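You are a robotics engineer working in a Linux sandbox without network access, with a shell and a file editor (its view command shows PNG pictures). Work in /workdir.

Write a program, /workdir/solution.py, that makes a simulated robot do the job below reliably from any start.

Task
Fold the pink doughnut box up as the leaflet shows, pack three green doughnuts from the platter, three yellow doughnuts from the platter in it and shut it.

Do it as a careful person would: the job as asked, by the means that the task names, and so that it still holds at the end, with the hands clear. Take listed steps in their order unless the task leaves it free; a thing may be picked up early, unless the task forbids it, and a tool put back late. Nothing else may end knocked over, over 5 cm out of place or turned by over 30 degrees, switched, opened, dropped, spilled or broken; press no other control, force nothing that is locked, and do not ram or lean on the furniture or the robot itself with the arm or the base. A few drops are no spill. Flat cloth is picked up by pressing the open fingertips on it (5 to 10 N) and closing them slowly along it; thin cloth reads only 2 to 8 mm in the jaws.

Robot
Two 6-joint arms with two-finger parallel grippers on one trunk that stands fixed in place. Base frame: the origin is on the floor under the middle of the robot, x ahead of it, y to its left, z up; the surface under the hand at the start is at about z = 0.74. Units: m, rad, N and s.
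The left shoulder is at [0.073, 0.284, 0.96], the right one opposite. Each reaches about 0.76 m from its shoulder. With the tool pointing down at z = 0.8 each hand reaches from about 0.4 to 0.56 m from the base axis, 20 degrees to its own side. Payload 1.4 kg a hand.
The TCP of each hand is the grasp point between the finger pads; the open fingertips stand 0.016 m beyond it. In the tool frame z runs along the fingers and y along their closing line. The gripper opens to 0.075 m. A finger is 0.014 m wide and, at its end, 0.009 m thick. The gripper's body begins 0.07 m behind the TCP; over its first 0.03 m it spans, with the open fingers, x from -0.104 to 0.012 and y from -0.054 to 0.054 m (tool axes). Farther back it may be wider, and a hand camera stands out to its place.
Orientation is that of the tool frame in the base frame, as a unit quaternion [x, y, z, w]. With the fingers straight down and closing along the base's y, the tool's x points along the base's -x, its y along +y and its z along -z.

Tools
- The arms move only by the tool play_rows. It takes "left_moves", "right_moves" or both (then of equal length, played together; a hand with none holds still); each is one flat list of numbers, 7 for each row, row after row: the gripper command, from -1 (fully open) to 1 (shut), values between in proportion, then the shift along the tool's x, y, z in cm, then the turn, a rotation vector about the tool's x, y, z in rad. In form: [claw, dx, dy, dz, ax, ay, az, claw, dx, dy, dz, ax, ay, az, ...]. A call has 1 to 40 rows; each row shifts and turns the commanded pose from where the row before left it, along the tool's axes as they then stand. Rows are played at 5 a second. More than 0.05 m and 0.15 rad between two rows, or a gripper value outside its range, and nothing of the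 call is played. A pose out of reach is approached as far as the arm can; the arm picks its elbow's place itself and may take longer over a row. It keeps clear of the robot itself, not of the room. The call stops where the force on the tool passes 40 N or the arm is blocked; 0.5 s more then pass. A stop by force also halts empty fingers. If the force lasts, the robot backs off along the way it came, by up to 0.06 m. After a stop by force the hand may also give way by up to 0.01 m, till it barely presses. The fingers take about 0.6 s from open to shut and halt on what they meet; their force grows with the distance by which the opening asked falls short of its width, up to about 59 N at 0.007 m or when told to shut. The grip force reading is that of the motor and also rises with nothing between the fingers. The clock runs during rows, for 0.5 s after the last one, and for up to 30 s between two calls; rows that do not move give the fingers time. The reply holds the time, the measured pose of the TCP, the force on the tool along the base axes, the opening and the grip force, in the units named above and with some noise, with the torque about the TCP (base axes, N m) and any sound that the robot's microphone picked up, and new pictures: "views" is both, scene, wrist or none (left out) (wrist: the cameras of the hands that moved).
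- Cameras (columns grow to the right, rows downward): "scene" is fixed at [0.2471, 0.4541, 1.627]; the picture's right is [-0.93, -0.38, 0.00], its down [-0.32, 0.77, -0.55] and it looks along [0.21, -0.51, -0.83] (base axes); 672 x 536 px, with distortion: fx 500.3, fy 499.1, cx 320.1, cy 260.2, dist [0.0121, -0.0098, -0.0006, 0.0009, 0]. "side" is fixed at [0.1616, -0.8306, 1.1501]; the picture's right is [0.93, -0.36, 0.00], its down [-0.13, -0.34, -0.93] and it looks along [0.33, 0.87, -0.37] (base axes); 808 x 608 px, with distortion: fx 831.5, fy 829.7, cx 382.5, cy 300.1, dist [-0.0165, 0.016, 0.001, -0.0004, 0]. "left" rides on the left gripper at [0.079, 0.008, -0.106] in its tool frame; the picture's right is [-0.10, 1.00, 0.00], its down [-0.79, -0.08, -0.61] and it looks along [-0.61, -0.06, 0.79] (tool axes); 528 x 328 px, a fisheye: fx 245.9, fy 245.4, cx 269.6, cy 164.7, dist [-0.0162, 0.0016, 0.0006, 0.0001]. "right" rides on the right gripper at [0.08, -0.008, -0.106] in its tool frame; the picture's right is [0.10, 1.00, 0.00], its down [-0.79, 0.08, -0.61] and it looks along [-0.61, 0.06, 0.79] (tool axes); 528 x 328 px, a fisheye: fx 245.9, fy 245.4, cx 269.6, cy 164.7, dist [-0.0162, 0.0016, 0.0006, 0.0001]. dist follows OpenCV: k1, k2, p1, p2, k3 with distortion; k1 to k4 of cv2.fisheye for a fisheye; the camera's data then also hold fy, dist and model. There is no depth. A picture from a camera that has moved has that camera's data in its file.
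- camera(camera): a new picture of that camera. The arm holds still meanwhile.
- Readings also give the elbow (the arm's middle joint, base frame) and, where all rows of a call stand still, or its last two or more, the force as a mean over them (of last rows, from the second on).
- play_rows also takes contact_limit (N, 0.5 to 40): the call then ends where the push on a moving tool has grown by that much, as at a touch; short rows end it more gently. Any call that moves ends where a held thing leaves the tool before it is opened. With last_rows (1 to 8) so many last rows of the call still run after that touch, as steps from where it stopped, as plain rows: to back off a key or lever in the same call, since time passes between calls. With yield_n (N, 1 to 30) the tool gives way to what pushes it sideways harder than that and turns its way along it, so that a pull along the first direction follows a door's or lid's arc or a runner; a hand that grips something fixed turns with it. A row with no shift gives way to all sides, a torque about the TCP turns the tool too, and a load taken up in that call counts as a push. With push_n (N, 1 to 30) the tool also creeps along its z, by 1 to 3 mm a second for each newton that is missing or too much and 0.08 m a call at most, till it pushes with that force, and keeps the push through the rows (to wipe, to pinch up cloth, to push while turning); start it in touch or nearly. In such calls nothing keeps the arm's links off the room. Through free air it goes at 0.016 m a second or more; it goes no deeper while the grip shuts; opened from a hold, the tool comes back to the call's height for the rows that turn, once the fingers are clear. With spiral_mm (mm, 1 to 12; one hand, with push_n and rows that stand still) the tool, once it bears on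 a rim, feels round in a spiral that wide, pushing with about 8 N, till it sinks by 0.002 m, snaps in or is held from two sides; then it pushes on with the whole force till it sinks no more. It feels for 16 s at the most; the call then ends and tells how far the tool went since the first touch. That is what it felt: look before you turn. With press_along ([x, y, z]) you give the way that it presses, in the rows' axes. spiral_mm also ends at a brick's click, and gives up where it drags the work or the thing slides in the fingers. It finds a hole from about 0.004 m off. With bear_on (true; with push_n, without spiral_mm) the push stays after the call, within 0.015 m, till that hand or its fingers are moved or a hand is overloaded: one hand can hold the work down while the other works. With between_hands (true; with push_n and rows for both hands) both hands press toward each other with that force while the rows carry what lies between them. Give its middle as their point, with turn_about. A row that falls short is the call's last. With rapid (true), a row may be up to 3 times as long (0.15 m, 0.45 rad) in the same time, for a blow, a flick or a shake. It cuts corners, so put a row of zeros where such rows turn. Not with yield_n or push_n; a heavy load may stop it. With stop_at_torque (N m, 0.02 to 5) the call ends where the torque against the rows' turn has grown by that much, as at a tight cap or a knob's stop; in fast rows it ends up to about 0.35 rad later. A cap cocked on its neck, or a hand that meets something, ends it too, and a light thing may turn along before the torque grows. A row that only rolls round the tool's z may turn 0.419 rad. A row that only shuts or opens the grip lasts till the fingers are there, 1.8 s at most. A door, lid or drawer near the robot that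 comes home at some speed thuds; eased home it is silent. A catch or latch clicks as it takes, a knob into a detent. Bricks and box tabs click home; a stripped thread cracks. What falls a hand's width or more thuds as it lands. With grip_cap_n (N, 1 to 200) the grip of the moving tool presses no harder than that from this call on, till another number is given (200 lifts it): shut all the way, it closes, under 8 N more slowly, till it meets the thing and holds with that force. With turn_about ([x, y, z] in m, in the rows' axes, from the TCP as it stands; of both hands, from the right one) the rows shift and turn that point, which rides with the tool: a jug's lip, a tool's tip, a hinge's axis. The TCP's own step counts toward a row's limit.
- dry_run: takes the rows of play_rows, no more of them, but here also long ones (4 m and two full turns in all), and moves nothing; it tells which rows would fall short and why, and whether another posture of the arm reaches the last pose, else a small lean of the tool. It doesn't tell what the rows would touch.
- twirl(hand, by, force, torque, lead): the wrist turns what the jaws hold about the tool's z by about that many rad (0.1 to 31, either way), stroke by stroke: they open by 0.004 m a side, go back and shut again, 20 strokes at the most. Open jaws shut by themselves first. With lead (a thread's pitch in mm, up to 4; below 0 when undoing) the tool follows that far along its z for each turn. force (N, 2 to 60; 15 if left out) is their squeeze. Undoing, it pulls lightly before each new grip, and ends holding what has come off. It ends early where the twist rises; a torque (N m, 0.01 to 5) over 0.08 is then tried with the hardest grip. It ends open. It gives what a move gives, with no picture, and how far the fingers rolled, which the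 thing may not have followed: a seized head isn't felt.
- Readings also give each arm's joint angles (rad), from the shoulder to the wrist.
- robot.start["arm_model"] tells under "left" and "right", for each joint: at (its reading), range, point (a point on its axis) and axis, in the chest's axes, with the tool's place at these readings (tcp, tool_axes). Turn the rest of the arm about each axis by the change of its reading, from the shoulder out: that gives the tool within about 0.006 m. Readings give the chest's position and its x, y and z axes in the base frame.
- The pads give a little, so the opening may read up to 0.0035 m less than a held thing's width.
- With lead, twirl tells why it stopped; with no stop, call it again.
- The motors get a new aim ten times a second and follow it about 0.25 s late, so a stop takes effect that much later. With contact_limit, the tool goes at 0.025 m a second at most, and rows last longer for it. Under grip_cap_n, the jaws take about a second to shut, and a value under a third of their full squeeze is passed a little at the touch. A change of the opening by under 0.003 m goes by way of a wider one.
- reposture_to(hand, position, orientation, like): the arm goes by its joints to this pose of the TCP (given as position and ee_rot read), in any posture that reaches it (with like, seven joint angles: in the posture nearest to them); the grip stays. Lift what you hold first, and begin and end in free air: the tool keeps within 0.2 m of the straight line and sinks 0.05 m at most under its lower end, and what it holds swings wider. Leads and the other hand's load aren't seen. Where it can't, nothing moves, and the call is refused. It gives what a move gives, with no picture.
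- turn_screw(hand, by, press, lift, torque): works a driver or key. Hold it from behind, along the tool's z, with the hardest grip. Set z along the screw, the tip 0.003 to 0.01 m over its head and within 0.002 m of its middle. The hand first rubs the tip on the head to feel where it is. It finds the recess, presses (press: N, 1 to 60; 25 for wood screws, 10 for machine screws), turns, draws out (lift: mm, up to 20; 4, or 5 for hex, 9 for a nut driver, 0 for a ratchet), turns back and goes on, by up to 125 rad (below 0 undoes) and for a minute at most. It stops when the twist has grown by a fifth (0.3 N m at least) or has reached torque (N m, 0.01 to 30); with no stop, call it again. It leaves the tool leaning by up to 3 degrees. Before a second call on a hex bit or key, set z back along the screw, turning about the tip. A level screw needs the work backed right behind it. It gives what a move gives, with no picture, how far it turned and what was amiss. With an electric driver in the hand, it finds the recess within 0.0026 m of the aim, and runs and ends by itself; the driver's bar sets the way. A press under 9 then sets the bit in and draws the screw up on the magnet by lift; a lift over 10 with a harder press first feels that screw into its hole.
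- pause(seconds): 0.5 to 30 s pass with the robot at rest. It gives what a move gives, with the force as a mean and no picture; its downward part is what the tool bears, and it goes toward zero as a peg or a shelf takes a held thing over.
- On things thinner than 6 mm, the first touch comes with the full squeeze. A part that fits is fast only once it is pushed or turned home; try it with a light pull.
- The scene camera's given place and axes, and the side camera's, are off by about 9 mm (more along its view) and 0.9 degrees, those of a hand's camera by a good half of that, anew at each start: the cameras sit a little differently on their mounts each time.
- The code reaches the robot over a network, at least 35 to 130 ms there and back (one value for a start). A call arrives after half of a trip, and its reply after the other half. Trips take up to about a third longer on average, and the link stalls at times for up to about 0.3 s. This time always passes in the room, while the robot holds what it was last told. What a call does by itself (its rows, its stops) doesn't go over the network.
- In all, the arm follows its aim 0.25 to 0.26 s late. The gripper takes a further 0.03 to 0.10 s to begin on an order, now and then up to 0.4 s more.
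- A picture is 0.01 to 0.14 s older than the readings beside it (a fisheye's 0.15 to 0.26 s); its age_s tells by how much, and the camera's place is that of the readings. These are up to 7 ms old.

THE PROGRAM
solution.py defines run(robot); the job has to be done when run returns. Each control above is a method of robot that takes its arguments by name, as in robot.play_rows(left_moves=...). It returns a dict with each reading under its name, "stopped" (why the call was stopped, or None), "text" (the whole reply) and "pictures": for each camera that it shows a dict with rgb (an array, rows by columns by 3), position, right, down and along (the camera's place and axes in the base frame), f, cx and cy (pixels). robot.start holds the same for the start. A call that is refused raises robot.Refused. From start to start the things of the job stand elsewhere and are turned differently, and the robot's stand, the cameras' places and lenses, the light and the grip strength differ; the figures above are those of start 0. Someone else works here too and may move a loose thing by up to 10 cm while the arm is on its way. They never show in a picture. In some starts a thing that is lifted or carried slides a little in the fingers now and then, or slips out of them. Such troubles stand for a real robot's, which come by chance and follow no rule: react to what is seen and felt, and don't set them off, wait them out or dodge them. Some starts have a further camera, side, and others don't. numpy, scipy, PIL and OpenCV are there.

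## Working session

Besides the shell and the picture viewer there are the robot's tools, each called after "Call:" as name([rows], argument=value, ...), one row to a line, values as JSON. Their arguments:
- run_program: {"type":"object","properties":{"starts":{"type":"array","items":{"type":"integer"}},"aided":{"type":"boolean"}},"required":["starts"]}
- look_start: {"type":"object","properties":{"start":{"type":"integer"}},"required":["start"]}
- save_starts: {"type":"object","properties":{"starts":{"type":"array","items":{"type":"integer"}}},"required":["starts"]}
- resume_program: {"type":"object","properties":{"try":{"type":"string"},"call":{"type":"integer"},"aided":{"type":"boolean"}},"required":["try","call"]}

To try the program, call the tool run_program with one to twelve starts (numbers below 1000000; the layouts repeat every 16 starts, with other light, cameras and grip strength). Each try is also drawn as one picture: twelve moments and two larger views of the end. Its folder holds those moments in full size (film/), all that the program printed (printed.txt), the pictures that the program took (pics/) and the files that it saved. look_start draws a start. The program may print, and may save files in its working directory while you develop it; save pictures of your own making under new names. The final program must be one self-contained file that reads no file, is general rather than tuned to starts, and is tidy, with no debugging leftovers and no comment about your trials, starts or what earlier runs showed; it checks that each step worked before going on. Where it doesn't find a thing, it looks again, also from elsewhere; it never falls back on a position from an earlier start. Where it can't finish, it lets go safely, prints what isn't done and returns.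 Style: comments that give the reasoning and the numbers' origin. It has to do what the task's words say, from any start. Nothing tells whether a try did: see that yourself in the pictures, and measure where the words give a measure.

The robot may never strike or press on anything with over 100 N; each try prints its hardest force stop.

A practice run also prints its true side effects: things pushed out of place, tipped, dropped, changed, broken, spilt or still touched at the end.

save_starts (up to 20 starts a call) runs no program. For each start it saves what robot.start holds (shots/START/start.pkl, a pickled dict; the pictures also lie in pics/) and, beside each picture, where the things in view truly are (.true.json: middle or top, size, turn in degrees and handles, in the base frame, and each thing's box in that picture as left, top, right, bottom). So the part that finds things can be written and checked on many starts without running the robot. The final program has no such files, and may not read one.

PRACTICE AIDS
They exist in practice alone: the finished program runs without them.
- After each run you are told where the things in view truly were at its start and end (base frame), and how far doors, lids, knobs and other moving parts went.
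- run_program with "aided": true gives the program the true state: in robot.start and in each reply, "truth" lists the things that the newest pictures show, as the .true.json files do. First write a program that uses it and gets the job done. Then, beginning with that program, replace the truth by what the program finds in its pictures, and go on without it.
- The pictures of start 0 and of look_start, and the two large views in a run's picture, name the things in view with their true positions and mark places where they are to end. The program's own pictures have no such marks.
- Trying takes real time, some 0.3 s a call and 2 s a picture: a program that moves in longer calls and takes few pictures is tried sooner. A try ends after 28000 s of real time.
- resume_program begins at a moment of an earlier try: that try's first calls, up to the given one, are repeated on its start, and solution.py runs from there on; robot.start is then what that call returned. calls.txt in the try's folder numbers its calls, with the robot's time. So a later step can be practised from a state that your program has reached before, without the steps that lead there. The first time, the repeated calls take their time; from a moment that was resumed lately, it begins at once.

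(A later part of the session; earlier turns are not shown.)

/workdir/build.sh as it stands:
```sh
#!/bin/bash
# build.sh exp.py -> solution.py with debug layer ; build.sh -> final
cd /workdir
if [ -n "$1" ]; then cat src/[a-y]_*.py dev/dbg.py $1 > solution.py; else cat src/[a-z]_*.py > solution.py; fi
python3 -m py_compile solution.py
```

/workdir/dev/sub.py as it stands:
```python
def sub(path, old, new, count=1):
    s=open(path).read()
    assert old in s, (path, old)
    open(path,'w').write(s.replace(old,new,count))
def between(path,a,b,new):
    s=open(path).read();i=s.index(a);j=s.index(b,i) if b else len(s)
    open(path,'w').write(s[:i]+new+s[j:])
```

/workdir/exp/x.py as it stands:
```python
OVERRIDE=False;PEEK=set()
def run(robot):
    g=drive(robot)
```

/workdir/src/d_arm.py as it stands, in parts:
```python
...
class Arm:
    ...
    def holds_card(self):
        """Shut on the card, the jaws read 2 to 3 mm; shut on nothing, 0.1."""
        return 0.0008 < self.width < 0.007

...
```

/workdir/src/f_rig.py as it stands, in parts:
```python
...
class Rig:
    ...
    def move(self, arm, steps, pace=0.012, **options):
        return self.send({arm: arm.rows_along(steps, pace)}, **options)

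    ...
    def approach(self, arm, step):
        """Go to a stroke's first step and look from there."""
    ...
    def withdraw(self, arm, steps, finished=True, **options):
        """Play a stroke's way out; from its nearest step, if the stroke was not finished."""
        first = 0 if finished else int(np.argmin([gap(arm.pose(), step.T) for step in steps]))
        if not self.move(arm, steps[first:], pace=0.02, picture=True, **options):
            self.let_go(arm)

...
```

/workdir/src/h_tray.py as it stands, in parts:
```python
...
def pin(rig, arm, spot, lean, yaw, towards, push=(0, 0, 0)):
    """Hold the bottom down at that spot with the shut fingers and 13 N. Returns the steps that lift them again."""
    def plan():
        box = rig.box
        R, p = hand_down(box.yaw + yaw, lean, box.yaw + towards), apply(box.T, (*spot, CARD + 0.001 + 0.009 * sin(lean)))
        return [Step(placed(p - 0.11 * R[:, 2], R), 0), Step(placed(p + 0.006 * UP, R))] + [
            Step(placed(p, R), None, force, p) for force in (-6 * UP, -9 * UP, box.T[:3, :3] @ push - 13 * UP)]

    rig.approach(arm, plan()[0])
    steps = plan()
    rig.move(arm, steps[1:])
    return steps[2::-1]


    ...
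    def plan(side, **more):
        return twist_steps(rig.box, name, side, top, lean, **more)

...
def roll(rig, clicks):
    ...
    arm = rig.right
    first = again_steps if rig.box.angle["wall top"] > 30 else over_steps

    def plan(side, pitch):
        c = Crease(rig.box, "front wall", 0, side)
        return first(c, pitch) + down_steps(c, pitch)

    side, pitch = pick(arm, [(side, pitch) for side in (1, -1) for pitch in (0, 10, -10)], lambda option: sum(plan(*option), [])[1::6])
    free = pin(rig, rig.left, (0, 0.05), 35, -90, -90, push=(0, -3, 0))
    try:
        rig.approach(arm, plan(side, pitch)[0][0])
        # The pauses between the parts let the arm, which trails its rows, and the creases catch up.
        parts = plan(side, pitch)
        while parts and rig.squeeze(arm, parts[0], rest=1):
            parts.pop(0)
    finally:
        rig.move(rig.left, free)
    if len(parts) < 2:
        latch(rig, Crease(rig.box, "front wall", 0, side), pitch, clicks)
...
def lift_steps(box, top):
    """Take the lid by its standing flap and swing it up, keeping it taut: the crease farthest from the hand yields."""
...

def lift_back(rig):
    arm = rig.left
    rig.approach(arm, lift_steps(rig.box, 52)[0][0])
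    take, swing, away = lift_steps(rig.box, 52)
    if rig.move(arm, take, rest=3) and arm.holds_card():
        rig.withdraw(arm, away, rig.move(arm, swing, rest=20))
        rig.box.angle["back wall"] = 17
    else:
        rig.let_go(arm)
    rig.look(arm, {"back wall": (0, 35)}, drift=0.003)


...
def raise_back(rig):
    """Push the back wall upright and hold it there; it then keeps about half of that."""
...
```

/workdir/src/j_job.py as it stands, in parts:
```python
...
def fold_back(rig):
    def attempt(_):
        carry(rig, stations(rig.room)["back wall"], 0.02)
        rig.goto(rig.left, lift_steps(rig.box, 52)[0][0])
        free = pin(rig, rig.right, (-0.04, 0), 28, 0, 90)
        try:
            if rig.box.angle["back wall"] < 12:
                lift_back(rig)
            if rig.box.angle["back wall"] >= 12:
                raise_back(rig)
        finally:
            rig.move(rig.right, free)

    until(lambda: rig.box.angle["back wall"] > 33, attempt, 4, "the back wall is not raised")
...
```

```bash
cd /workdir; python3 - <<'E'
import sys;sys.path.insert(0,'dev')
from sub import *
sub('src/h_tray.py','''    """Hold the bottom down at that spot with the shut fingers and 13 N. Returns the steps that lift them again."""''',
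'''    """Bring the shut fingers over that spot of the bottom. Returns the steps that hold it down with 13 N, and those back."""''')
sub('src/h_tray.py','''    steps = plan()
    rig.move(arm, steps[1:])
    return steps[2::-1]
''','''    return plan()[1:], plan()[2::-1]
''')
sub('src/h_tray.py','''    free = pin(rig, rig.left, (0, 0.05), 35, -90, -90, push=(0, -3, 0))
    try:
''','''    press, free = pin(rig, rig.left, (0, 0.05), 35, -90, -90, push=(0, -3, 0))
    rig.move(rig.left, press)
    try:
''')
sub('src/h_tray.py','''def lift_back(rig):
    arm = rig.left
    rig.approach(arm, lift_steps(rig.box, 52)[0][0])
    take, swing, away = lift_steps(rig.box, 52)
    if rig.move(arm, take, rest=3) and arm.holds_card():
''','''def lift_back(rig, press):
    """The right hand plays `press` only once the jaws have shut, since they jolt the box."""
    arm = rig.left
    rig.approach(arm, lift_steps(rig.box, 52)[0][0])
    take, swing, away = lift_steps(rig.box, 52)
    if rig.move(arm, take, rest=3) and arm.holds_card() and rig.move(rig.right, press):
''')
sub('src/j_job.py','''        free = pin(rig, rig.right, (-0.04, 0), 28, 0, 90)
        try:
            if rig.box.angle["back wall"] < 12:
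                lift_back(rig)
            if rig.box.angle["back wall"] >= 12:
                raise_back(rig)
        finally:
            rig.move(rig.right, free)
''','''        press, free = pin(rig, rig.right, (-0.04, 0), 28, 0, 90)
        try:
            if rig.box.angle["back wall"] < 12:
                lift_back(rig, press)
            if rig.box.angle["back wall"] >= 12 and rig.move(rig.right, press):
                raise_back(rig)
        finally:
            rig.withdraw(rig.right, free, finished=False)
''')
E
./build.sh exp/x.py && python3 dev/mock3.py 1 | tail -3; grep -c MISS /tmp/mock_start1/log.txt; grep -n "DONE\|MISS" /tmp/mock_start1/log.txt | cut -c1-120
```

```text
ALL DONE
0
1:DONE 0 prepare call 4 t10 cpu1
9:DONE 1 fold_sides call 45 t145 cpu6
13:DONE 2 fold_front_ears call 59 t201 cpu8
15:DONE 3 lift_front call 63 t220 cpu8
23:DONE 4 roll_front call 98 t314 cpu12
27:DONE 5 fold_back_ears call 119 t389 cpu15
38:DONE 6 crease_lid call 180 t587 cpu19
42:DONE 7 fold_back call 197 t652 cpu21
55:DONE 8 pack call 259 t789 cpu42
57:DONE 9 shut_lid call 277 t838 cpu43
```

Call:
run_program(starts=[273,272,271,264,258,259,260,262,263,266], aided=true)

```text
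start 273: the program ran to its end; ended at 1429 s after 395 calls; force stops 1, the hardest at 40 N; side effects: none; picture: runs/094_start273/film.png
truly, at the start (base frame, m): pink doughnut box middle [0.381, 0.263, 0.741], turned -7.0 degrees; green doughnut middle [0.353, -0.08, 0.755], turned -164.0 degrees; pink doughnut box inside top [0.381, 0.265, 0.743], turned -7.0 degrees; green doughnut middle [0.428, 0.001, 0.755], turned 125.0 degrees; green doughnut middle [0.508, -0.074, 0.755], turned -88.0 degrees; yellow doughnut middle [0.35, -0.002, 0.755], turned -93.0 degrees; yellow doughnut middle [0.506, 0.004, 0.755], turned -17.0 degrees; yellow doughnut middle [0.43, -0.077, 0.755], turned 54.0 degrees; purple t-shirt middle [0.375, -0.423, 0.77]; pink doughnut box front wall middle [0.368, 0.157, 0.741], turned to -0.0 degrees (shut 90.0, open 0.0); washing basket middle [0.37, -0.415, 0.762], turned -90.0 degrees; pink doughnut box wall top middle [0.364, 0.13, 0.741], turned to -0.0 degrees (shut 90.0, open 0.0); pink doughnut box inner wall middle [0.36, 0.103, 0.741], turned to -0.0 degrees (shut 90.0, open 0.0); pink doughnut box left front ear middle [0.235, 0.173, 0.741], turned to -0.0 degrees (shut 90.0, open 0.0); pink doughnut box left side middle [0.249, 0.28, 0.741], turned to 0.0 degrees (shut 90.0, open 0.0); pink doughnut box right front ear middle [0.5, 0.139, 0.741], turned to -0.0 degrees (shut 90.0, open 0.0)
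truly, at the end (base frame, m): pink doughnut box middle [0.376, 0.146, 0.741], turned 2.0 degrees; green doughnut middle [0.317, 0.179, 0.754], turned 128.0 degrees; pink doughnut box inside top [0.376, 0.147, 0.743], turned 2.0 degrees; green doughnut middle [0.31, 0.109, 0.754], turned 92.0 degrees; green doughnut middle [0.38, 0.123, 0.754], turned -164.0 degrees; yellow doughnut middle [0.439, 0.192, 0.754], turned 62.0 degrees; yellow doughnut middle [0.435, 0.122, 0.754], turned 51.0 degrees; yellow doughnut middle [0.379, 0.178, 0.754], turned -167.0 degrees; purple t-shirt middle [0.375, -0.423, 0.77]; washing basket middle [0.37, -0.415, 0.762], turned -90.0 degrees; pink doughnut box left back ear middle [0.292, 0.221, 0.766], turned to 89.8 degrees (shut 90.0, open 0.0); pink doughnut box back wall middle [0.374, 0.227, 0.766], turned to 90.3 degrees (shut 90.0, open 0.0); pink doughnut box right back ear middle [0.455, 0.227, 0.766], turned to 89.8 degrees (shut 90.0, open 0.0); pink doughnut box lid middle [0.376, 0.15, 0.787], turned to 92.0 degrees (shut 90.0, open 0.0); pink doughnut box left lid wing middle [0.271, 0.145, 0.768], turned to 87.9 degrees (shut 90.0, open 0.0); pink doughnut box left side middle [0.267, 0.142, 0.766], turned to 89.5 degrees (shut 90.0, open 0.0)
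truly, parts that move: pink doughnut box front wall turns from 90 (shut) to 0 (open) degrees: -0 at the start, -0 to 91.2 on the way, 89.5 at the end; pink doughnut box wall top turns from 90 (shut) to 0 (open) degrees: -0 at the start, -0 to 97.3 on the way, 82.7 at the end; pink doughnut box inner wall turns from 90 (shut) to 0 (open) degrees: -0 at the start, -0 to 105.5 on the way, 96.4 at the end; pink doughnut box left front ear turns from 90 (shut) to 0 (open) degrees: -0 at the start, -31.2 to 139.5 on the way, 89.6 at the end; pink doughnut box left side turns from 90 (shut) to 0 (open) degrees: 0 at the start, 0 to 148.9 on the way, 89.5 at the end; pink doughnut box right front ear turns from 90 (shut) to 0 (open) degrees: -0 at the start, -42.2 to 137.7 on the way, 89.6 at the end; pink doughnut box left back ear turns from 90 (shut) to 0 (open) degrees: 0 at the start, -31.7 to 144.3 on the way, 89.8 at the end; pink doughnut box back wall turns from 90 (shut) to 0 (open) degrees: -0 at the start, -1.5 to 90.5 on the way, 90.3 at the end
ALL DONE

start 272: the program ran to its end; ended at 1247 s after 321 calls; force stops 0; side effects: none; picture: runs/094_start272/film.png
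truly, at the start (base frame, m): pink doughnut box middle [0.498, 0.026, 0.741], turned -1.0 degrees; green doughnut middle [0.426, -0.252, 0.755], turned 73.0 degrees; pink doughnut box inside top [0.498, 0.027, 0.743], turned -1.0 degrees; green doughnut middle [0.478, -0.349, 0.755], turned -74.0 degrees; green doughnut middle [0.576, -0.296, 0.755], turned -3.0 degrees; yellow doughnut middle [0.553, -0.371, 0.755], turned 68.0 degrees; yellow doughnut middle [0.501, -0.274, 0.755], turned -145.0 degrees; yellow doughnut middle [0.404, -0.326, 0.755], turned 144.0 degrees; pink doughnut box left front ear middle [0.363, -0.08, 0.741], turned to -0.0 degrees (shut 90.0, open 0.0); pink doughnut box left side middle [0.364, 0.027, 0.741], turned to 0.0 degrees (shut 90.0, open 0.0); platter middle [0.49, -0.311, 0.746], turned -107.0 degrees; pink doughnut box left back ear middle [0.365, 0.133, 0.741], turned to 0.0 degrees (shut 90.0, open 0.0); pink doughnut box front wall middle [0.497, -0.081, 0.741], turned to -0.0 degrees (shut 90.0, open 0.0); pink doughnut box wall top middle [0.496, -0.108, 0.741], turned to -0.0 degrees (shut 90.0, open 0.0); pink doughnut box inner wall middle [0.496, -0.136, 0.741], turned to -0.0 degrees (shut 90.0, open 0.0); purple t-shirt middle [0.475, -0.623, 0.77]
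truly, at the end (base frame, m): pink doughnut box middle [0.412, 0.093, 0.741], turned -1.0 degrees; green doughnut middle [0.478, 0.132, 0.754], turned -12.0 degrees; pink doughnut box inside top [0.412, 0.094, 0.743], turned -1.0 degrees; green doughnut middle [0.345, 0.058, 0.754], turned -71.0 degrees; green doughnut middle [0.411, 0.122, 0.754], turned 44.0 degrees; yellow doughnut middle [0.348, 0.127, 0.754], turned 81.0 degrees; yellow doughnut middle [0.473, 0.067, 0.754], turned -40.0 degrees; yellow doughnut middle [0.411, 0.06, 0.754], turned 158.0 degrees; platter middle [0.49, -0.311, 0.746], turned -107.0 degrees; pink doughnut box left back ear middle [0.331, 0.172, 0.766], turned to 90.0 degrees (shut 90.0, open 0.0); purple t-shirt middle [0.475, -0.623, 0.77]; washing basket middle [0.47, -0.615, 0.762], turned -90.0 degrees; pink doughnut box back wall middle [0.413, 0.174, 0.766], turned to 90.5 degrees (shut 90.0, open 0.0); pink doughnut box left front ear middle [0.331, 0.015, 0.766], turned to 89.6 degrees (shut 90.0, open 0.0); pink doughnut box wall top middle [0.411, 0.014, 0.791], turned to 81.0 degrees (shut 90.0, open 0.0); pink doughnut box front wall middle [0.411, 0.011, 0.766], turned to 89.5 degrees (shut 90.0, open 0.0)
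truly, parts that move: pink doughnut box left front ear turns from 90 (shut) to 0 (open) degrees: -0 at the start, -34.6 to 145.1 on the way, 89.6 at the end; pink doughnut box left side turns from 90 (shut) to 0 (open) degrees: 0 at the start, 0 to 149.7 on the way, 88.7 at the end; pink doughnut box left back ear turns from 90 (shut) to 0 (open) degrees: 0 at the start, -35.1 to 144.9 on the way, 90 at the end; pink doughnut box front wall turns from 90 (shut) to 0 (open) degrees: -0 at the start, -0 to 90.8 on the way, 89.5 at the end; pink doughnut box wall top turns from 90 (shut) to 0 (open) degrees: -0 at the start, -0 to 98.3 on the way, 81 at the end; pink doughnut box inner wall turns from 90 (shut) to 0 (open) degrees: -0 at the start, -0 to 99.6 on the way, 98.1 at the end; pink doughnut box left lid wing turns from 90 (shut) to 0 (open) degrees: 0 at the start, 0 to 143.1 on the way, 87.9 at the end; pink doughnut box lid flap turns from 90 (shut) to 0 (open) degrees: 0 at the start, 0 to 127.1 on the way, 88.3 at the end
ALL DONE

start 271: the program ran to its end; ended at 1228 s after 314 calls; force stops 0; side effects: none; picture: runs/094_start271/film.png
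truly, at the start (base frame, m): pink doughnut box middle [0.499, 0.125, 0.741], turned -4.0 degrees; green doughnut middle [0.407, -0.294, 0.755], turned 163.0 degrees; pink doughnut box inside top [0.5, 0.127, 0.743], turned -4.0 degrees; green doughnut middle [0.452, -0.144, 0.755], turned 88.0 degrees; green doughnut middle [0.504, -0.241, 0.755], turned 16.0 degrees; yellow doughnut middle [0.482, -0.316, 0.755], turned -125.0 degrees; yellow doughnut middle [0.43, -0.219, 0.755], turned -55.0 degrees; yellow doughnut middle [0.527, -0.166, 0.755], turned 158.0 degrees; pink doughnut box left front ear middle [0.359, 0.027, 0.741], turned to -0.0 degrees (shut 90.0, open 0.0); pink doughnut box left side middle [0.366, 0.135, 0.741], turned to 0.0 degrees (shut 90.0, open 0.0); purple t-shirt middle [0.475, -0.573, 0.77]; washing basket middle [0.47, -0.565, 0.762], turned -90.0 degrees; pink doughnut box front wall middle [0.492, 0.019, 0.741], turned to -0.0 degrees (shut 90.0, open 0.0); pink doughnut box left back ear middle [0.374, 0.24, 0.741], turned to 0.0 degrees (shut 90.0, open 0.0); pink doughnut box wall top middle [0.49, -0.009, 0.741], turned to -0.0 degrees (shut 90.0, open 0.0); pink doughnut box inner wall middle [0.488, -0.036, 0.741], turned to -0.0 degrees (shut 90.0, open 0.0)
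truly, at the end (base frame, m): pink doughnut box middle [0.414, 0.084, 0.741], turned 0.0 degrees; green doughnut middle [0.347, 0.118, 0.754], turned -43.0 degrees; pink doughnut box inside top [0.414, 0.086, 0.743], turned 0.0 degrees; green doughnut middle [0.344, 0.051, 0.754], turned 42.0 degrees; green doughnut middle [0.414, 0.055, 0.754], turned -167.0 degrees; yellow doughnut middle [0.479, 0.119, 0.754], turned 165.0 degrees; yellow doughnut middle [0.476, 0.056, 0.754], turned -110.0 degrees; yellow doughnut middle [0.416, 0.117, 0.754], turned -26.0 degrees; platter middle [0.468, -0.231, 0.746], turned -17.0 degrees; purple t-shirt middle [0.475, -0.573, 0.77]; washing basket middle [0.47, -0.565, 0.762], turned -90.0 degrees; pink doughnut box left back ear middle [0.333, 0.163, 0.766], turned to 89.7 degrees (shut 90.0, open 0.0); pink doughnut box back wall middle [0.415, 0.166, 0.766], turned to 90.2 degrees (shut 90.0, open 0.0); pink doughnut box left front ear middle [0.334, 0.006, 0.766], turned to 89.6 degrees (shut 90.0, open 0.0); pink doughnut box wall top middle [0.414, 0.005, 0.791], turned to 80.8 degrees (shut 90.0, open 0.0); pink doughnut box front wall middle [0.414, 0.002, 0.766], turned to 89.5 degrees (shut 90.0, open 0.0)
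truly, parts that move: pink doughnut box left front ear turns from 90 (shut) to 0 (open) degrees: -0 at the start, -33.5 to 143.4 on the way, 89.6 at the end; pink doughnut box left side turns from 90 (shut) to 0 (open) degrees: 0 at the start, 0 to 149.4 on the way, 89.2 at the end; pink doughnut box front wall turns from 90 (shut) to 0 (open) degrees: -0 at the start, -0 to 90.9 on the way, 89.5 at the end; pink doughnut box left back ear turns from 90 (shut) to 0 (open) degrees: 0 at the start, -34 to 144.5 on the way, 89.7 at the end; pink doughnut box wall top turns from 90 (shut) to 0 (open) degrees: -0 at the start, -0 to 97.9 on the way, 80.8 at the end; pink doughnut box inner wall turns from 90 (shut) to 0 (open) degrees: -0 at the start, -0 to 108.8 on the way, 98.3 at the end; pink doughnut box left lid wing turns from 90 (shut) to 0 (open) degrees: 0 at the start, 0 to 143.7 on the way, 87.8 at the end; pink doughnut box lid turns from 90 (shut) to 0 (open) degrees: 0 at the start, -0.5 to 92.1 on the way, 92.1 at the end
ALL DONE

start 264: the program ran to its end; ended at 1217 s after 321 calls; force stops 0; side effects: none; picture: runs/094_start264/film.png
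truly, at the start (base frame, m): pink doughnut box middle [0.456, 0.35, 0.741], turned 4.0 degrees; green doughnut middle [0.322, 0.01, 0.755], turned 119.0 degrees; pink doughnut box inside top [0.456, 0.351, 0.743], turned 4.0 degrees; green doughnut middle [0.362, -0.141, 0.755], turned -165.0 degrees; green doughnut middle [0.417, -0.046, 0.755], turned 48.0 degrees; yellow doughnut middle [0.437, -0.121, 0.755], turned -94.0 degrees; yellow doughnut middle [0.397, 0.03, 0.755], turned -170.0 degrees; yellow doughnut middle [0.342, -0.066, 0.755], turned -23.0 degrees; pink doughnut box left front ear middle [0.329, 0.234, 0.741], turned to -0.0 degrees (shut 90.0, open 0.0); pink doughnut box left side middle [0.323, 0.341, 0.741], turned to 0.0 degrees (shut 90.0, open 0.0); purple t-shirt middle [0.425, -0.423, 0.77]; pink doughnut box front wall middle [0.463, 0.243, 0.741], turned to -0.0 degrees (shut 90.0, open 0.0); pink doughnut box wall top middle [0.464, 0.216, 0.741], turned to -0.0 degrees (shut 90.0, open 0.0); pink doughnut box inner wall middle [0.466, 0.188, 0.741], turned to -0.0 degrees (shut 90.0, open 0.0); washing basket middle [0.42, -0.415, 0.762], turned -90.0 degrees; pink doughnut box left back ear middle [0.316, 0.447, 0.741], turned to 0.0 degrees (shut 90.0, open 0.0)
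truly, at the end (base frame, m): pink doughnut box middle [0.375, 0.198, 0.741], turned 0.0 degrees; green doughnut middle [0.442, 0.174, 0.754], turned 79.0 degrees; pink doughnut box inside top [0.375, 0.2, 0.743], turned 0.0 degrees; green doughnut middle [0.307, 0.169, 0.754], turned 74.0 degrees; green doughnut middle [0.375, 0.236, 0.754], turned 122.0 degrees; yellow doughnut middle [0.436, 0.233, 0.754], turned -34.0 degrees; yellow doughnut middle [0.316, 0.232, 0.754], turned 161.0 degrees; yellow doughnut middle [0.376, 0.179, 0.754], turned 8.0 degrees; purple t-shirt middle [0.425, -0.423, 0.77]; washing basket middle [0.42, -0.415, 0.762], turned -90.0 degrees; pink doughnut box left back ear middle [0.292, 0.276, 0.766], turned to 89.6 degrees (shut 90.0, open 0.0); pink doughnut box back wall middle [0.374, 0.28, 0.766], turned to 89.9 degrees (shut 90.0, open 0.0); pink doughnut box right back ear middle [0.456, 0.277, 0.766], turned to 89.6 degrees (shut 90.0, open 0.0); pink doughnut box left lid wing middle [0.269, 0.201, 0.768], turned to 87.9 degrees (shut 90.0, open 0.0); pink doughnut box lid middle [0.374, 0.203, 0.787], turned to 92.4 degrees (shut 90.0, open 0.0); pink doughnut box left side middle [0.265, 0.198, 0.766], turned to 89.5 degrees (shut 90.0, open 0.0)
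truly, parts that move: pink doughnut box left front ear turns from 90 (shut) to 0 (open) degrees: -0 at the start, -30.2 to 144 on the way, 89.6 at the end; pink doughnut box left side turns from 90 (shut) to 0 (open) degrees: 0 at the start, 0 to 148.6 on the way, 89.5 at the end; pink doughnut box front wall turns from 90 (shut) to 0 (open) degrees: -0 at the start, -0 to 90.7 on the way, 89.5 at the end; pink doughnut box wall top turns from 90 (shut) to 0 (open) degrees: -0 at the start, -0 to 97.4 on the way, 81.5 at the end; pink doughnut box inner wall turns from 90 (shut) to 0 (open) degrees: -0 at the start, -0 to 104.3 on the way, 97.5 at the end; pink doughnut box left back ear turns from 90 (shut) to 0 (open) degrees: 0 at the start, -30.7 to 142.6 on the way, 89.6 at the end; pink doughnut box right front ear turns from 90 (shut) to 0 (open) degrees: -0 at the start, -41.5 to 137.3 on the way, 89.6 at the end; pink doughnut box right side turns from 90 (shut) to 0 (open) degrees: 0 at the start, 0 to 151.3 on the way, 88.8 at the end
ALL DONE

start 258: the program ran to its end; ended at 1156 s after 306 calls; force stops 0; side effects: none; picture: runs/094_start258/film.png
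truly, at the start (base frame, m): pink doughnut box middle [0.403, 0.178, 0.741], turned -12.0 degrees; green doughnut middle [0.382, -0.198, 0.755], turned -28.0 degrees; pink doughnut box inside top [0.403, 0.18, 0.743], turned -12.0 degrees; green doughnut middle [0.276, -0.167, 0.755], turned 119.0 degrees; green doughnut middle [0.413, -0.092, 0.755], turned 43.0 degrees; yellow doughnut middle [0.45, -0.161, 0.755], turned 114.0 degrees; yellow doughnut middle [0.313, -0.236, 0.755], turned -170.0 degrees; yellow doughnut middle [0.344, -0.13, 0.755], turned -99.0 degrees; pink doughnut box left front ear middle [0.25, 0.1, 0.741], turned to -0.0 degrees (shut 90.0, open 0.0); pink doughnut box front wall middle [0.381, 0.074, 0.741], turned to -0.0 degrees (shut 90.0, open 0.0); pink doughnut box left side middle [0.272, 0.205, 0.741], turned to 0.0 degrees (shut 90.0, open 0.0); pink doughnut box wall top middle [0.376, 0.047, 0.741], turned to -0.0 degrees (shut 90.0, open 0.0); pink doughnut box inner wall middle [0.37, 0.02, 0.741], turned to -0.0 degrees (shut 90.0, open 0.0); platter middle [0.363, -0.164, 0.746], turned -61.0 degrees; pink doughnut box left back ear middle [0.294, 0.309, 0.741], turned to 0.0 degrees (shut 90.0, open 0.0); pink doughnut box back wall middle [0.424, 0.282, 0.741], turned to -0.0 degrees (shut 90.0, open 0.0)
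truly, at the end (base frame, m): pink doughnut box middle [0.373, 0.128, 0.741], turned -3.0 degrees; green doughnut middle [0.312, 0.174, 0.754], turned 162.0 degrees; pink doughnut box inside top [0.373, 0.13, 0.743], turned -3.0 degrees; green doughnut middle [0.298, 0.107, 0.754], turned -29.0 degrees; green doughnut middle [0.37, 0.097, 0.754], turned 103.0 degrees; yellow doughnut middle [0.431, 0.163, 0.754], turned -172.0 degrees; yellow doughnut middle [0.366, 0.166, 0.754], turned -70.0 degrees; yellow doughnut middle [0.445, 0.103, 0.754], turned 160.0 degrees; purple t-shirt middle [0.375, -0.523, 0.77]; washing basket middle [0.37, -0.515, 0.762], turned -90.0 degrees; platter middle [0.362, -0.163, 0.746], turned -61.0 degrees; pink doughnut box left back ear middle [0.295, 0.21, 0.766], turned to 89.6 degrees (shut 90.0, open 0.0); pink doughnut box back wall middle [0.377, 0.21, 0.766], turned to 89.8 degrees (shut 90.0, open 0.0); pink doughnut box right back ear middle [0.459, 0.203, 0.766], turned to 89.6 degrees (shut 90.0, open 0.0); pink doughnut box left lid wing middle [0.268, 0.136, 0.768], turned to 87.9 degrees (shut 90.0, open 0.0); pink doughnut box lid middle [0.374, 0.133, 0.787], turned to 92.5 degrees (shut 90.0, open 0.0)
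truly, parts that move: pink doughnut box left front ear turns from 90 (shut) to 0 (open) degrees: -0 at the start, -29.5 to 141.2 on the way, 89.6 at the end; pink doughnut box front wall turns from 90 (shut) to 0 (open) degrees: -0 at the start, -0 to 91.1 on the way, 89.5 at the end; pink doughnut box left side turns from 90 (shut) to 0 (open) degrees: 0 at the start, 0 to 148.5 on the way, 88.7 at the end; pink doughnut box wall top turns from 90 (shut) to 0 (open) degrees: -0 at the start, -0 to 97.6 on the way, 82 at the end; pink doughnut box inner wall turns from 90 (shut) to 0 (open) degrees: -0 at the start, -0 to 102.4 on the way, 97.1 at the end; pink doughnut box left back ear turns from 90 (shut) to 0 (open) degrees: 0 at the start, -30.1 to 144.9 on the way, 89.6 at the end; pink doughnut box back wall turns from 90 (shut) to 0 (open) degrees: -0 at the start, -1.6 to 90.5 on the way, 89.8 at the end; pink doughnut box left lid wing turns from 90 (shut) to 0 (open) degrees: 0 at the start, 0 to 143.7 on the way, 87.9 at the end
ALL DONE

start 259: the program ran to its end; ended at 1172 s after 301 calls; force stops 1, the hardest at 40 N; side effects: none; picture: runs/094_start259/film.png
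truly, at the start (base frame, m): pink doughnut box middle [0.355, 0.124, 0.741], turned -8.0 degrees; green doughnut middle [0.46, -0.286, 0.755], turned -77.0 degrees; pink doughnut box inside top [0.356, 0.126, 0.743], turned -8.0 degrees; green doughnut middle [0.464, -0.13, 0.755], turned -1.0 degrees; green doughnut middle [0.384, -0.206, 0.755], turned -148.0 degrees; yellow doughnut middle [0.462, -0.208, 0.755], turned 141.0 degrees; yellow doughnut middle [0.382, -0.284, 0.755], turned -6.0 degrees; yellow doughnut middle [0.386, -0.128, 0.755], turned 70.0 degrees; pink doughnut box left front ear middle [0.209, 0.035, 0.741], turned to -0.0 degrees (shut 90.0, open 0.0); pink doughnut box front wall middle [0.341, 0.018, 0.741], turned to -0.0 degrees (shut 90.0, open 0.0); pink doughnut box wall top middle [0.338, -0.009, 0.741], turned to -0.0 degrees (shut 90.0, open 0.0); platter middle [0.423, -0.207, 0.746], turned 179.0 degrees; pink doughnut box inner wall middle [0.334, -0.036, 0.741], turned to -0.0 degrees (shut 90.0, open 0.0); pink doughnut box left side middle [0.223, 0.141, 0.741], turned to 0.0 degrees (shut 90.0, open 0.0); pink doughnut box right front ear middle [0.474, 0.0, 0.741], turned to -0.0 degrees (shut 90.0, open 0.0); pink doughnut box left back ear middle [0.237, 0.246, 0.741], turned to 0.0 degrees (shut 90.0, open 0.0)
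truly, at the end (base frame, m): pink doughnut box middle [0.398, 0.15, 0.741], turned 4.0 degrees; pink doughnut box inside top [0.398, 0.152, 0.743], turned 4.0 degrees; green doughnut middle [0.4, 0.185, 0.754], turned -162.0 degrees; yellow doughnut middle [0.398, 0.125, 0.754], turned 85.0 degrees; platter middle [0.423, -0.207, 0.746], turned 179.0 degrees; purple t-shirt middle [0.325, -0.573, 0.77]; washing basket middle [0.32, -0.565, 0.762], turned -90.0 degrees; pink doughnut box left back ear middle [0.311, 0.222, 0.766], turned to 89.7 degrees (shut 90.0, open 0.0); pink doughnut box back wall middle [0.392, 0.231, 0.766], turned to 90.2 degrees (shut 90.0, open 0.0); pink doughnut box right back ear middle [0.474, 0.234, 0.766], turned to 89.7 degrees (shut 90.0, open 0.0); pink doughnut box left lid wing middle [0.293, 0.145, 0.768], turned to 87.9 degrees (shut 90.0, open 0.0); pink doughnut box left side middle [0.289, 0.142, 0.766], turned to 89.5 degrees (shut 90.0, open 0.0); pink doughnut box lid middle [0.398, 0.155, 0.787], turned to 92.1 degrees (shut 90.0, open 0.0); folded purple t-shirt middle [0.619, -0.548, 0.771], turned -179.0 degrees; pink doughnut box left front ear middle [0.324, 0.066, 0.766], turned to 89.6 degrees (shut 90.0, open 0.0); folded purple t-shirt middle [0.623, -0.545, 0.75], turned 179.0 degrees
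truly, parts that move: pink doughnut box left front ear turns from 90 (shut) to 0 (open) degrees: -0 at the start, -30 to 142.6 on the way, 89.6 at the end; pink doughnut box front wall turns from 90 (shut) to 0 (open) degrees: -0 at the start, -0 to 90.9 on the way, 89.5 at the end; pink doughnut box wall top turns from 90 (shut) to 0 (open) degrees: -0 at the start, -0 to 97.7 on the way, 80.5 at the end; pink doughnut box inner wall turns from 90 (shut) to 0 (open) degrees: -0 at the start, -0 to 109.8 on the way, 98.5 at the end; pink doughnut box left side turns from 90 (shut) to 0 (open) degrees: 0 at the start, 0 to 148.6 on the way, 89.5 at the end; pink doughnut box right front ear turns from 90 (shut) to 0 (open) degrees: -0 at the start, -41.2 to 134.6 on the way, 89.6 at the end; pink doughnut box left back ear turns from 90 (shut) to 0 (open) degrees: 0 at the start, -30.5 to 144.7 on the way, 89.7 at the end; pink doughnut box left lid wing turns from 90 (shut) to 0 (open) degrees: 0 at the start, 0 to 143.8 on the way, 87.9 at the end
ALL DONE

start 260: the program ran to its end; ended at 1204 s after 323 calls; force stops 0; side effects: none; picture: runs/094_start260/film.png
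truly, at the start (base frame, m): pink doughnut box middle [0.452, 0.09, 0.741], turned 17.0 degrees; green doughnut middle [0.57, -0.253, 0.755], turned -11.0 degrees; pink doughnut box inside top [0.451, 0.092, 0.743], turned 17.0 degrees; green doughnut middle [0.429, -0.187, 0.755], turned 65.0 degrees; green doughnut middle [0.466, -0.291, 0.755], turned -82.0 degrees; yellow doughnut middle [0.499, -0.22, 0.755], turned -153.0 degrees; yellow doughnut middle [0.396, -0.258, 0.755], turned 136.0 degrees; yellow doughnut middle [0.537, -0.324, 0.755], turned 60.0 degrees; pink doughnut box left side middle [0.324, 0.052, 0.741], turned to 0.0 degrees (shut 90.0, open 0.0); pink doughnut box left front ear middle [0.355, -0.051, 0.741], turned to -0.0 degrees (shut 90.0, open 0.0); pink doughnut box left back ear middle [0.294, 0.153, 0.741], turned to 0.0 degrees (shut 90.0, open 0.0); pink doughnut box front wall middle [0.482, -0.012, 0.741], turned to -0.0 degrees (shut 90.0, open 0.0); pink doughnut box back wall middle [0.421, 0.192, 0.741], turned to -0.0 degrees (shut 90.0, open 0.0); pink doughnut box wall top middle [0.49, -0.038, 0.741], turned to -0.0 degrees (shut 90.0, open 0.0); platter middle [0.483, -0.255, 0.746], turned -115.0 degrees; pink doughnut box left lid wing middle [0.273, 0.256, 0.741], turned to 0.0 degrees (shut 90.0, open 0.0)
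truly, at the end (base frame, m): pink doughnut box middle [0.372, 0.139, 0.741], turned -1.0 degrees; green doughnut middle [0.424, 0.172, 0.754], turned 167.0 degrees; pink doughnut box inside top [0.372, 0.141, 0.743], turned -1.0 degrees; green doughnut middle [0.312, 0.184, 0.754], turned 76.0 degrees; green doughnut middle [0.368, 0.171, 0.754], turned -176.0 degrees; yellow doughnut middle [0.438, 0.111, 0.754], turned 0.0 degrees; yellow doughnut middle [0.302, 0.112, 0.754], turned -143.0 degrees; yellow doughnut middle [0.371, 0.11, 0.754], turned -180.0 degrees; platter middle [0.484, -0.255, 0.746], turned -115.0 degrees; pink doughnut box left back ear middle [0.292, 0.22, 0.766], turned to 89.8 degrees (shut 90.0, open 0.0); purple t-shirt middle [0.425, -0.573, 0.77]; pink doughnut box back wall middle [0.374, 0.221, 0.766], turned to 90.2 degrees (shut 90.0, open 0.0); washing basket middle [0.42, -0.565, 0.762], turned -90.0 degrees; pink doughnut box right back ear middle [0.456, 0.216, 0.766], turned to 89.8 degrees (shut 90.0, open 0.0); pink doughnut box lid middle [0.372, 0.144, 0.787], turned to 92.0 degrees (shut 90.0, open 0.0); pink doughnut box left lid wing middle [0.267, 0.144, 0.768], turned to 87.9 degrees (shut 90.0, open 0.0)
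truly, parts that move: pink doughnut box left side turns from 90 (shut) to 0 (open) degrees: 0 at the start, 0 to 148.6 on the way, 88.9 at the end; pink doughnut box left front ear turns from 90 (shut) to 0 (open) degrees: -0 at the start, -30.1 to 141 on the way, 89.6 at the end; pink doughnut box left back ear turns from 90 (shut) to 0 (open) degrees: 0 at the start, -30.6 to 145.3 on the way, 89.8 at the end; pink doughnut box front wall turns from 90 (shut) to 0 (open) degrees: -0 at the start, -0 to 91 on the way, 89.5 at the end; pink doughnut box back wall turns from 90 (shut) to 0 (open) degrees: -0 at the start, -1.7 to 90.5 on the way, 90.2 at the end; pink doughnut box wall top turns from 90 (shut) to 0 (open) degrees: -0 at the start, -0 to 97.9 on the way, 80.4 at the end; pink doughnut box left lid wing turns from 90 (shut) to 0 (open) degrees: 0 at the start, 0 to 143.7 on the way, 87.9 at the end; pink doughnut box lid flap turns from 90 (shut) to 0 (open) degrees: 0 at the start, 0 to 128 on the way, 88.2 at the end
ALL DONE

start 262: the program ran to its end; ended at 1152 s after 296 calls; force stops 0; side effects: none; picture: runs/094_start262/film.png
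truly, at the start (base frame, m): pink doughnut box middle [0.41, 0.333, 0.741], turned 7.0 degrees; green doughnut middle [0.388, -0.13, 0.755], turned -53.0 degrees; pink doughnut box inside top [0.41, 0.335, 0.743], turned 7.0 degrees; green doughnut middle [0.305, -0.057, 0.755], turned 94.0 degrees; green doughnut middle [0.46, -0.046, 0.755], turned 18.0 degrees; yellow doughnut middle [0.383, -0.052, 0.755], turned -124.0 degrees; yellow doughnut middle [0.31, -0.135, 0.755], turned 165.0 degrees; yellow doughnut middle [0.466, -0.124, 0.755], turned 89.0 degrees; pink doughnut box left front ear middle [0.291, 0.21, 0.741], turned to -0.0 degrees (shut 90.0, open 0.0); platter middle [0.385, -0.091, 0.746], turned -86.0 degrees; pink doughnut box front wall middle [0.424, 0.228, 0.741], turned to -0.0 degrees (shut 90.0, open 0.0); pink doughnut box wall top middle [0.427, 0.2, 0.741], turned to -0.0 degrees (shut 90.0, open 0.0); pink doughnut box inner wall middle [0.431, 0.173, 0.741], turned to -0.0 degrees (shut 90.0, open 0.0); pink doughnut box left side middle [0.278, 0.316, 0.741], turned to 0.0 degrees (shut 90.0, open 0.0); pink doughnut box right front ear middle [0.556, 0.243, 0.741], turned to -0.0 degrees (shut 90.0, open 0.0); pink doughnut box left back ear middle [0.265, 0.421, 0.741], turned to 0.0 degrees (shut 90.0, open 0.0)
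truly, at the end (base frame, m): pink doughnut box middle [0.394, 0.124, 0.741], turned -3.0 degrees; green doughnut middle [0.454, 0.152, 0.754], turned 104.0 degrees; pink doughnut box inside top [0.394, 0.125, 0.743], turned -3.0 degrees; green doughnut middle [0.317, 0.094, 0.754], turned 99.0 degrees; green doughnut middle [0.385, 0.155, 0.754], turned 153.0 degrees; yellow doughnut middle [0.328, 0.158, 0.754], turned 149.0 degrees; yellow doughnut middle [0.449, 0.094, 0.754], turned -20.0 degrees; yellow doughnut middle [0.391, 0.091, 0.754], turned 59.0 degrees; purple t-shirt middle [0.375, -0.473, 0.77]; washing basket middle [0.37, -0.465, 0.762], turned -90.0 degrees; pink doughnut box left back ear middle [0.317, 0.207, 0.766], turned to 89.6 degrees (shut 90.0, open 0.0); platter middle [0.386, -0.091, 0.746], turned -86.0 degrees; pink doughnut box back wall middle [0.399, 0.205, 0.766], turned to 89.9 degrees (shut 90.0, open 0.0); pink doughnut box right back ear middle [0.48, 0.197, 0.766], turned to 89.6 degrees (shut 90.0, open 0.0); pink doughnut box left lid wing middle [0.289, 0.132, 0.768], turned to 87.9 degrees (shut 90.0, open 0.0); pink doughnut box left side middle [0.285, 0.13, 0.766], turned to 89.5 degrees (shut 90.0, open 0.0)
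truly, parts that move: pink doughnut box left front ear turns from 90 (shut) to 0 (open) degrees: -0 at the start, -26.5 to 143.1 on the way, 89.6 at the end; pink doughnut box front wall turns from 90 (shut) to 0 (open) degrees: -0 at the start, -0 to 91.5 on the way, 89.5 at the end; pink doughnut box wall top turns from 90 (shut) to 0 (open) degrees: -0 at the start, -0 to 97.4 on the way, 79.6 at the end; pink doughnut box inner wall turns from 90 (shut) to 0 (open) degrees: -0 at the start, -0 to 109.5 on the way, 99.4 at the end; pink doughnut box left side turns from 90 (shut) to 0 (open) degrees: 0 at the start, 0 to 147.1 on the way, 89.5 at the end; pink doughnut box right front ear turns from 90 (shut) to 0 (open) degrees: -0 at the start, -45.2 to 130.6 on the way, 89.6 at the end; pink doughnut box left back ear turns from 90 (shut) to 0 (open) degrees: 0 at the start, -26.9 to 144.2 on the way, 89.6 at the end; pink doughnut box back wall turns from 90 (shut) to 0 (open) degrees: -0 at the start, -1.6 to 90.5 on the way, 89.9 at the end
ALL DONE

start 263: the program ran to its end; ended at 1267 s after 327 calls; force stops 0; side effects: none; picture: runs/094_start263/film.png
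truly, at the start (base frame, m): pink doughnut box middle [0.395, 0.204, 0.741], turned 2.0 degrees; green doughnut middle [0.479, -0.09, 0.755], turned 1.0 degrees; pink doughnut box inside top [0.395, 0.206, 0.743], turned 2.0 degrees; green doughnut middle [0.385, -0.148, 0.755], turned -70.0 degrees; green doughnut middle [0.327, -0.054, 0.755], turned 77.0 degrees; yellow doughnut middle [0.309, -0.13, 0.755], turned 148.0 degrees; yellow doughnut middle [0.461, -0.166, 0.755], turned 72.0 degrees; yellow doughnut middle [0.403, -0.072, 0.755], turned -141.0 degrees; pink doughnut box left front ear middle [0.265, 0.093, 0.741], turned to -0.0 degrees (shut 90.0, open 0.0); pink doughnut box front wall middle [0.398, 0.098, 0.741], turned to -0.0 degrees (shut 90.0, open 0.0); pink doughnut box wall top middle [0.399, 0.07, 0.741], turned to -0.0 degrees (shut 90.0, open 0.0); pink doughnut box left side middle [0.262, 0.2, 0.741], turned to 0.0 degrees (shut 90.0, open 0.0); pink doughnut box inner wall middle [0.4, 0.042, 0.741], turned to -0.0 degrees (shut 90.0, open 0.0); purple t-shirt middle [0.375, -0.473, 0.77]; washing basket middle [0.37, -0.465, 0.762], turned -90.0 degrees; pink doughnut box left back ear middle [0.259, 0.306, 0.741], turned to 0.0 degrees (shut 90.0, open 0.0)
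truly, at the end (base frame, m): pink doughnut box middle [0.377, 0.124, 0.741], turned -3.0 degrees; green doughnut middle [0.447, 0.158, 0.754], turned 96.0 degrees; pink doughnut box inside top [0.378, 0.126, 0.743], turned -3.0 degrees; green doughnut middle [0.306, 0.092, 0.754], turned -164.0 degrees; green doughnut middle [0.391, 0.158, 0.754], turned -96.0 degrees; yellow doughnut middle [0.317, 0.166, 0.754], turned -133.0 degrees; yellow doughnut middle [0.437, 0.091, 0.754], turned 175.0 degrees; yellow doughnut middle [0.369, 0.094, 0.754], turned 148.0 degrees; purple t-shirt middle [0.375, -0.473, 0.77]; washing basket middle [0.37, -0.465, 0.762], turned -90.0 degrees; pink doughnut box left back ear middle [0.299, 0.206, 0.766], turned to 89.6 degrees (shut 90.0, open 0.0); pink doughnut box back wall middle [0.381, 0.206, 0.766], turned to 89.7 degrees (shut 90.0, open 0.0); platter middle [0.394, -0.11, 0.746], turned -103.0 degrees; pink doughnut box right back ear middle [0.463, 0.199, 0.766], turned to 89.6 degrees (shut 90.0, open 0.0); pink doughnut box left lid wing middle [0.272, 0.131, 0.769], turned to 87.8 degrees (shut 90.0, open 0.0); pink doughnut box lid middle [0.378, 0.129, 0.787], turned to 92.5 degrees (shut 90.0, open 0.0)
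truly, parts that move: pink doughnut box left front ear turns from 90 (shut) to 0 (open) degrees: -0 at the start, -29.5 to 140 on the way, 89.6 at the end; pink doughnut box front wall turns from 90 (shut) to 0 (open) degrees: -0 at the start, -0 to 91.2 on the way, 89.4 at the end; pink doughnut box wall top turns from 90 (shut) to 0 (open) degrees: -0 at the start, -0 to 97.7 on the way, 84.8 at the end; pink doughnut box left side turns from 90 (shut) to 0 (open) degrees: 0 at the start, 0 to 148.5 on the way, 88.9 at the end; pink doughnut box inner wall turns from 90 (shut) to 0 (open) degrees: -0 at the start, -0 to 105.1 on the way, 94.3 at the end; pink doughnut box left back ear turns from 90 (shut) to 0 (open) degrees: 0 at the start, -30 to 144.2 on the way, 89.6 at the end; pink doughnut box left lid wing turns from 90 (shut) to 0 (open) degrees: 0 at the start, 0 to 143.7 on the way, 87.8 at the end; pink doughnut box back wall turns from 90 (shut) to 0 (open) degrees: -0 at the start, -1.6 to 90.5 on the way, 89.7 at the end
ALL DONE

start 266: the program ran to its end; ended at 1169 s after 311 calls; force stops 0; side effects: none; picture: runs/094_start266/film.png
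truly, at the start (base frame, m): pink doughnut box middle [0.44, 0.125, 0.741], turned 3.0 degrees; green doughnut middle [0.447, -0.273, 0.755], turned -73.0 degrees; pink doughnut box inside top [0.44, 0.127, 0.743], turned 3.0 degrees; green doughnut middle [0.393, -0.176, 0.755], turned 74.0 degrees; green doughnut middle [0.543, -0.218, 0.755], turned -2.0 degrees; yellow doughnut middle [0.372, -0.252, 0.755], turned 145.0 degrees; yellow doughnut middle [0.468, -0.197, 0.755], turned -144.0 degrees; yellow doughnut middle [0.522, -0.294, 0.755], turned 69.0 degrees; pink doughnut box left front ear middle [0.313, 0.01, 0.741], turned to -0.0 degrees (shut 90.0, open 0.0); pink doughnut box left side middle [0.307, 0.118, 0.741], turned to 0.0 degrees (shut 90.0, open 0.0); pink doughnut box left back ear middle [0.301, 0.223, 0.741], turned to 0.0 degrees (shut 90.0, open 0.0); pink doughnut box front wall middle [0.447, 0.019, 0.741], turned to -0.0 degrees (shut 90.0, open 0.0); pink doughnut box wall top middle [0.448, -0.009, 0.741], turned to -0.0 degrees (shut 90.0, open 0.0); pink doughnut box inner wall middle [0.45, -0.036, 0.741], turned to -0.0 degrees (shut 90.0, open 0.0); pink doughnut box back wall middle [0.434, 0.231, 0.741], turned to -0.0 degrees (shut 90.0, open 0.0); purple t-shirt middle [0.425, -0.573, 0.77]
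truly, at the end (base frame, m): pink doughnut box middle [0.387, 0.126, 0.741], turned -2.0 degrees; green doughnut middle [0.445, 0.158, 0.754], turned 118.0 degrees; pink doughnut box inside top [0.387, 0.128, 0.743], turned -2.0 degrees; green doughnut middle [0.317, 0.096, 0.754], turned -87.0 degrees; green doughnut middle [0.383, 0.157, 0.754], turned 149.0 degrees; yellow doughnut middle [0.326, 0.159, 0.754], turned 54.0 degrees; yellow doughnut middle [0.442, 0.094, 0.754], turned -24.0 degrees; yellow doughnut middle [0.384, 0.096, 0.754], turned 145.0 degrees; platter middle [0.458, -0.235, 0.746], turned -106.0 degrees; purple t-shirt middle [0.425, -0.573, 0.77]; pink doughnut box left back ear middle [0.308, 0.207, 0.766], turned to 89.6 degrees (shut 90.0, open 0.0); washing basket middle [0.42, -0.565, 0.762], turned -90.0 degrees; pink doughnut box back wall middle [0.39, 0.207, 0.766], turned to 89.9 degrees (shut 90.0, open 0.0); pink doughnut box right back ear middle [0.471, 0.201, 0.766], turned to 89.6 degrees (shut 90.0, open 0.0); pink doughnut box left lid wing middle [0.282, 0.133, 0.768], turned to 87.9 degrees (shut 90.0, open 0.0); pink doughnut box left side middle [0.277, 0.13, 0.766], turned to 89.5 degrees (shut 90.0, open 0.0)
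truly, parts that move: pink doughnut box left front ear turns from 90 (shut) to 0 (open) degrees: -0 at the start, -31.4 to 141.2 on the way, 89.6 at the end; pink doughnut box left side turns from 90 (shut) to 0 (open) degrees: 0 at the start, 0 to 148.9 on the way, 89.5 at the end; pink doughnut box left back ear turns from 90 (shut) to 0 (open) degrees: 0 at the start, -31.9 to 145.6 on the way, 89.6 at the end; pink doughnut box front wall turns from 90 (shut) to 0 (open) degrees: -0 at the start, -0 to 91.2 on the way, 89.5 at the end; pink doughnut box wall top turns from 90 (shut) to 0 (open) degrees: -0 at the start, -0 to 97.6 on the way, 79.4 at the end; pink doughnut box inner wall turns from 90 (shut) to 0 (open) degrees: -0 at the start, -0 to 108.2 on the way, 99.6 at the end; pink doughnut box back wall turns from 90 (shut) to 0 (open) degrees: -0 at the start, -1.7 to 90.5 on the way, 89.9 at the end; pink doughnut box left lid wing turns from 90 (shut) to 0 (open) degrees: 0 at the start, 0 to 143.9 on the way, 87.9 at the end
ALL DONE
```

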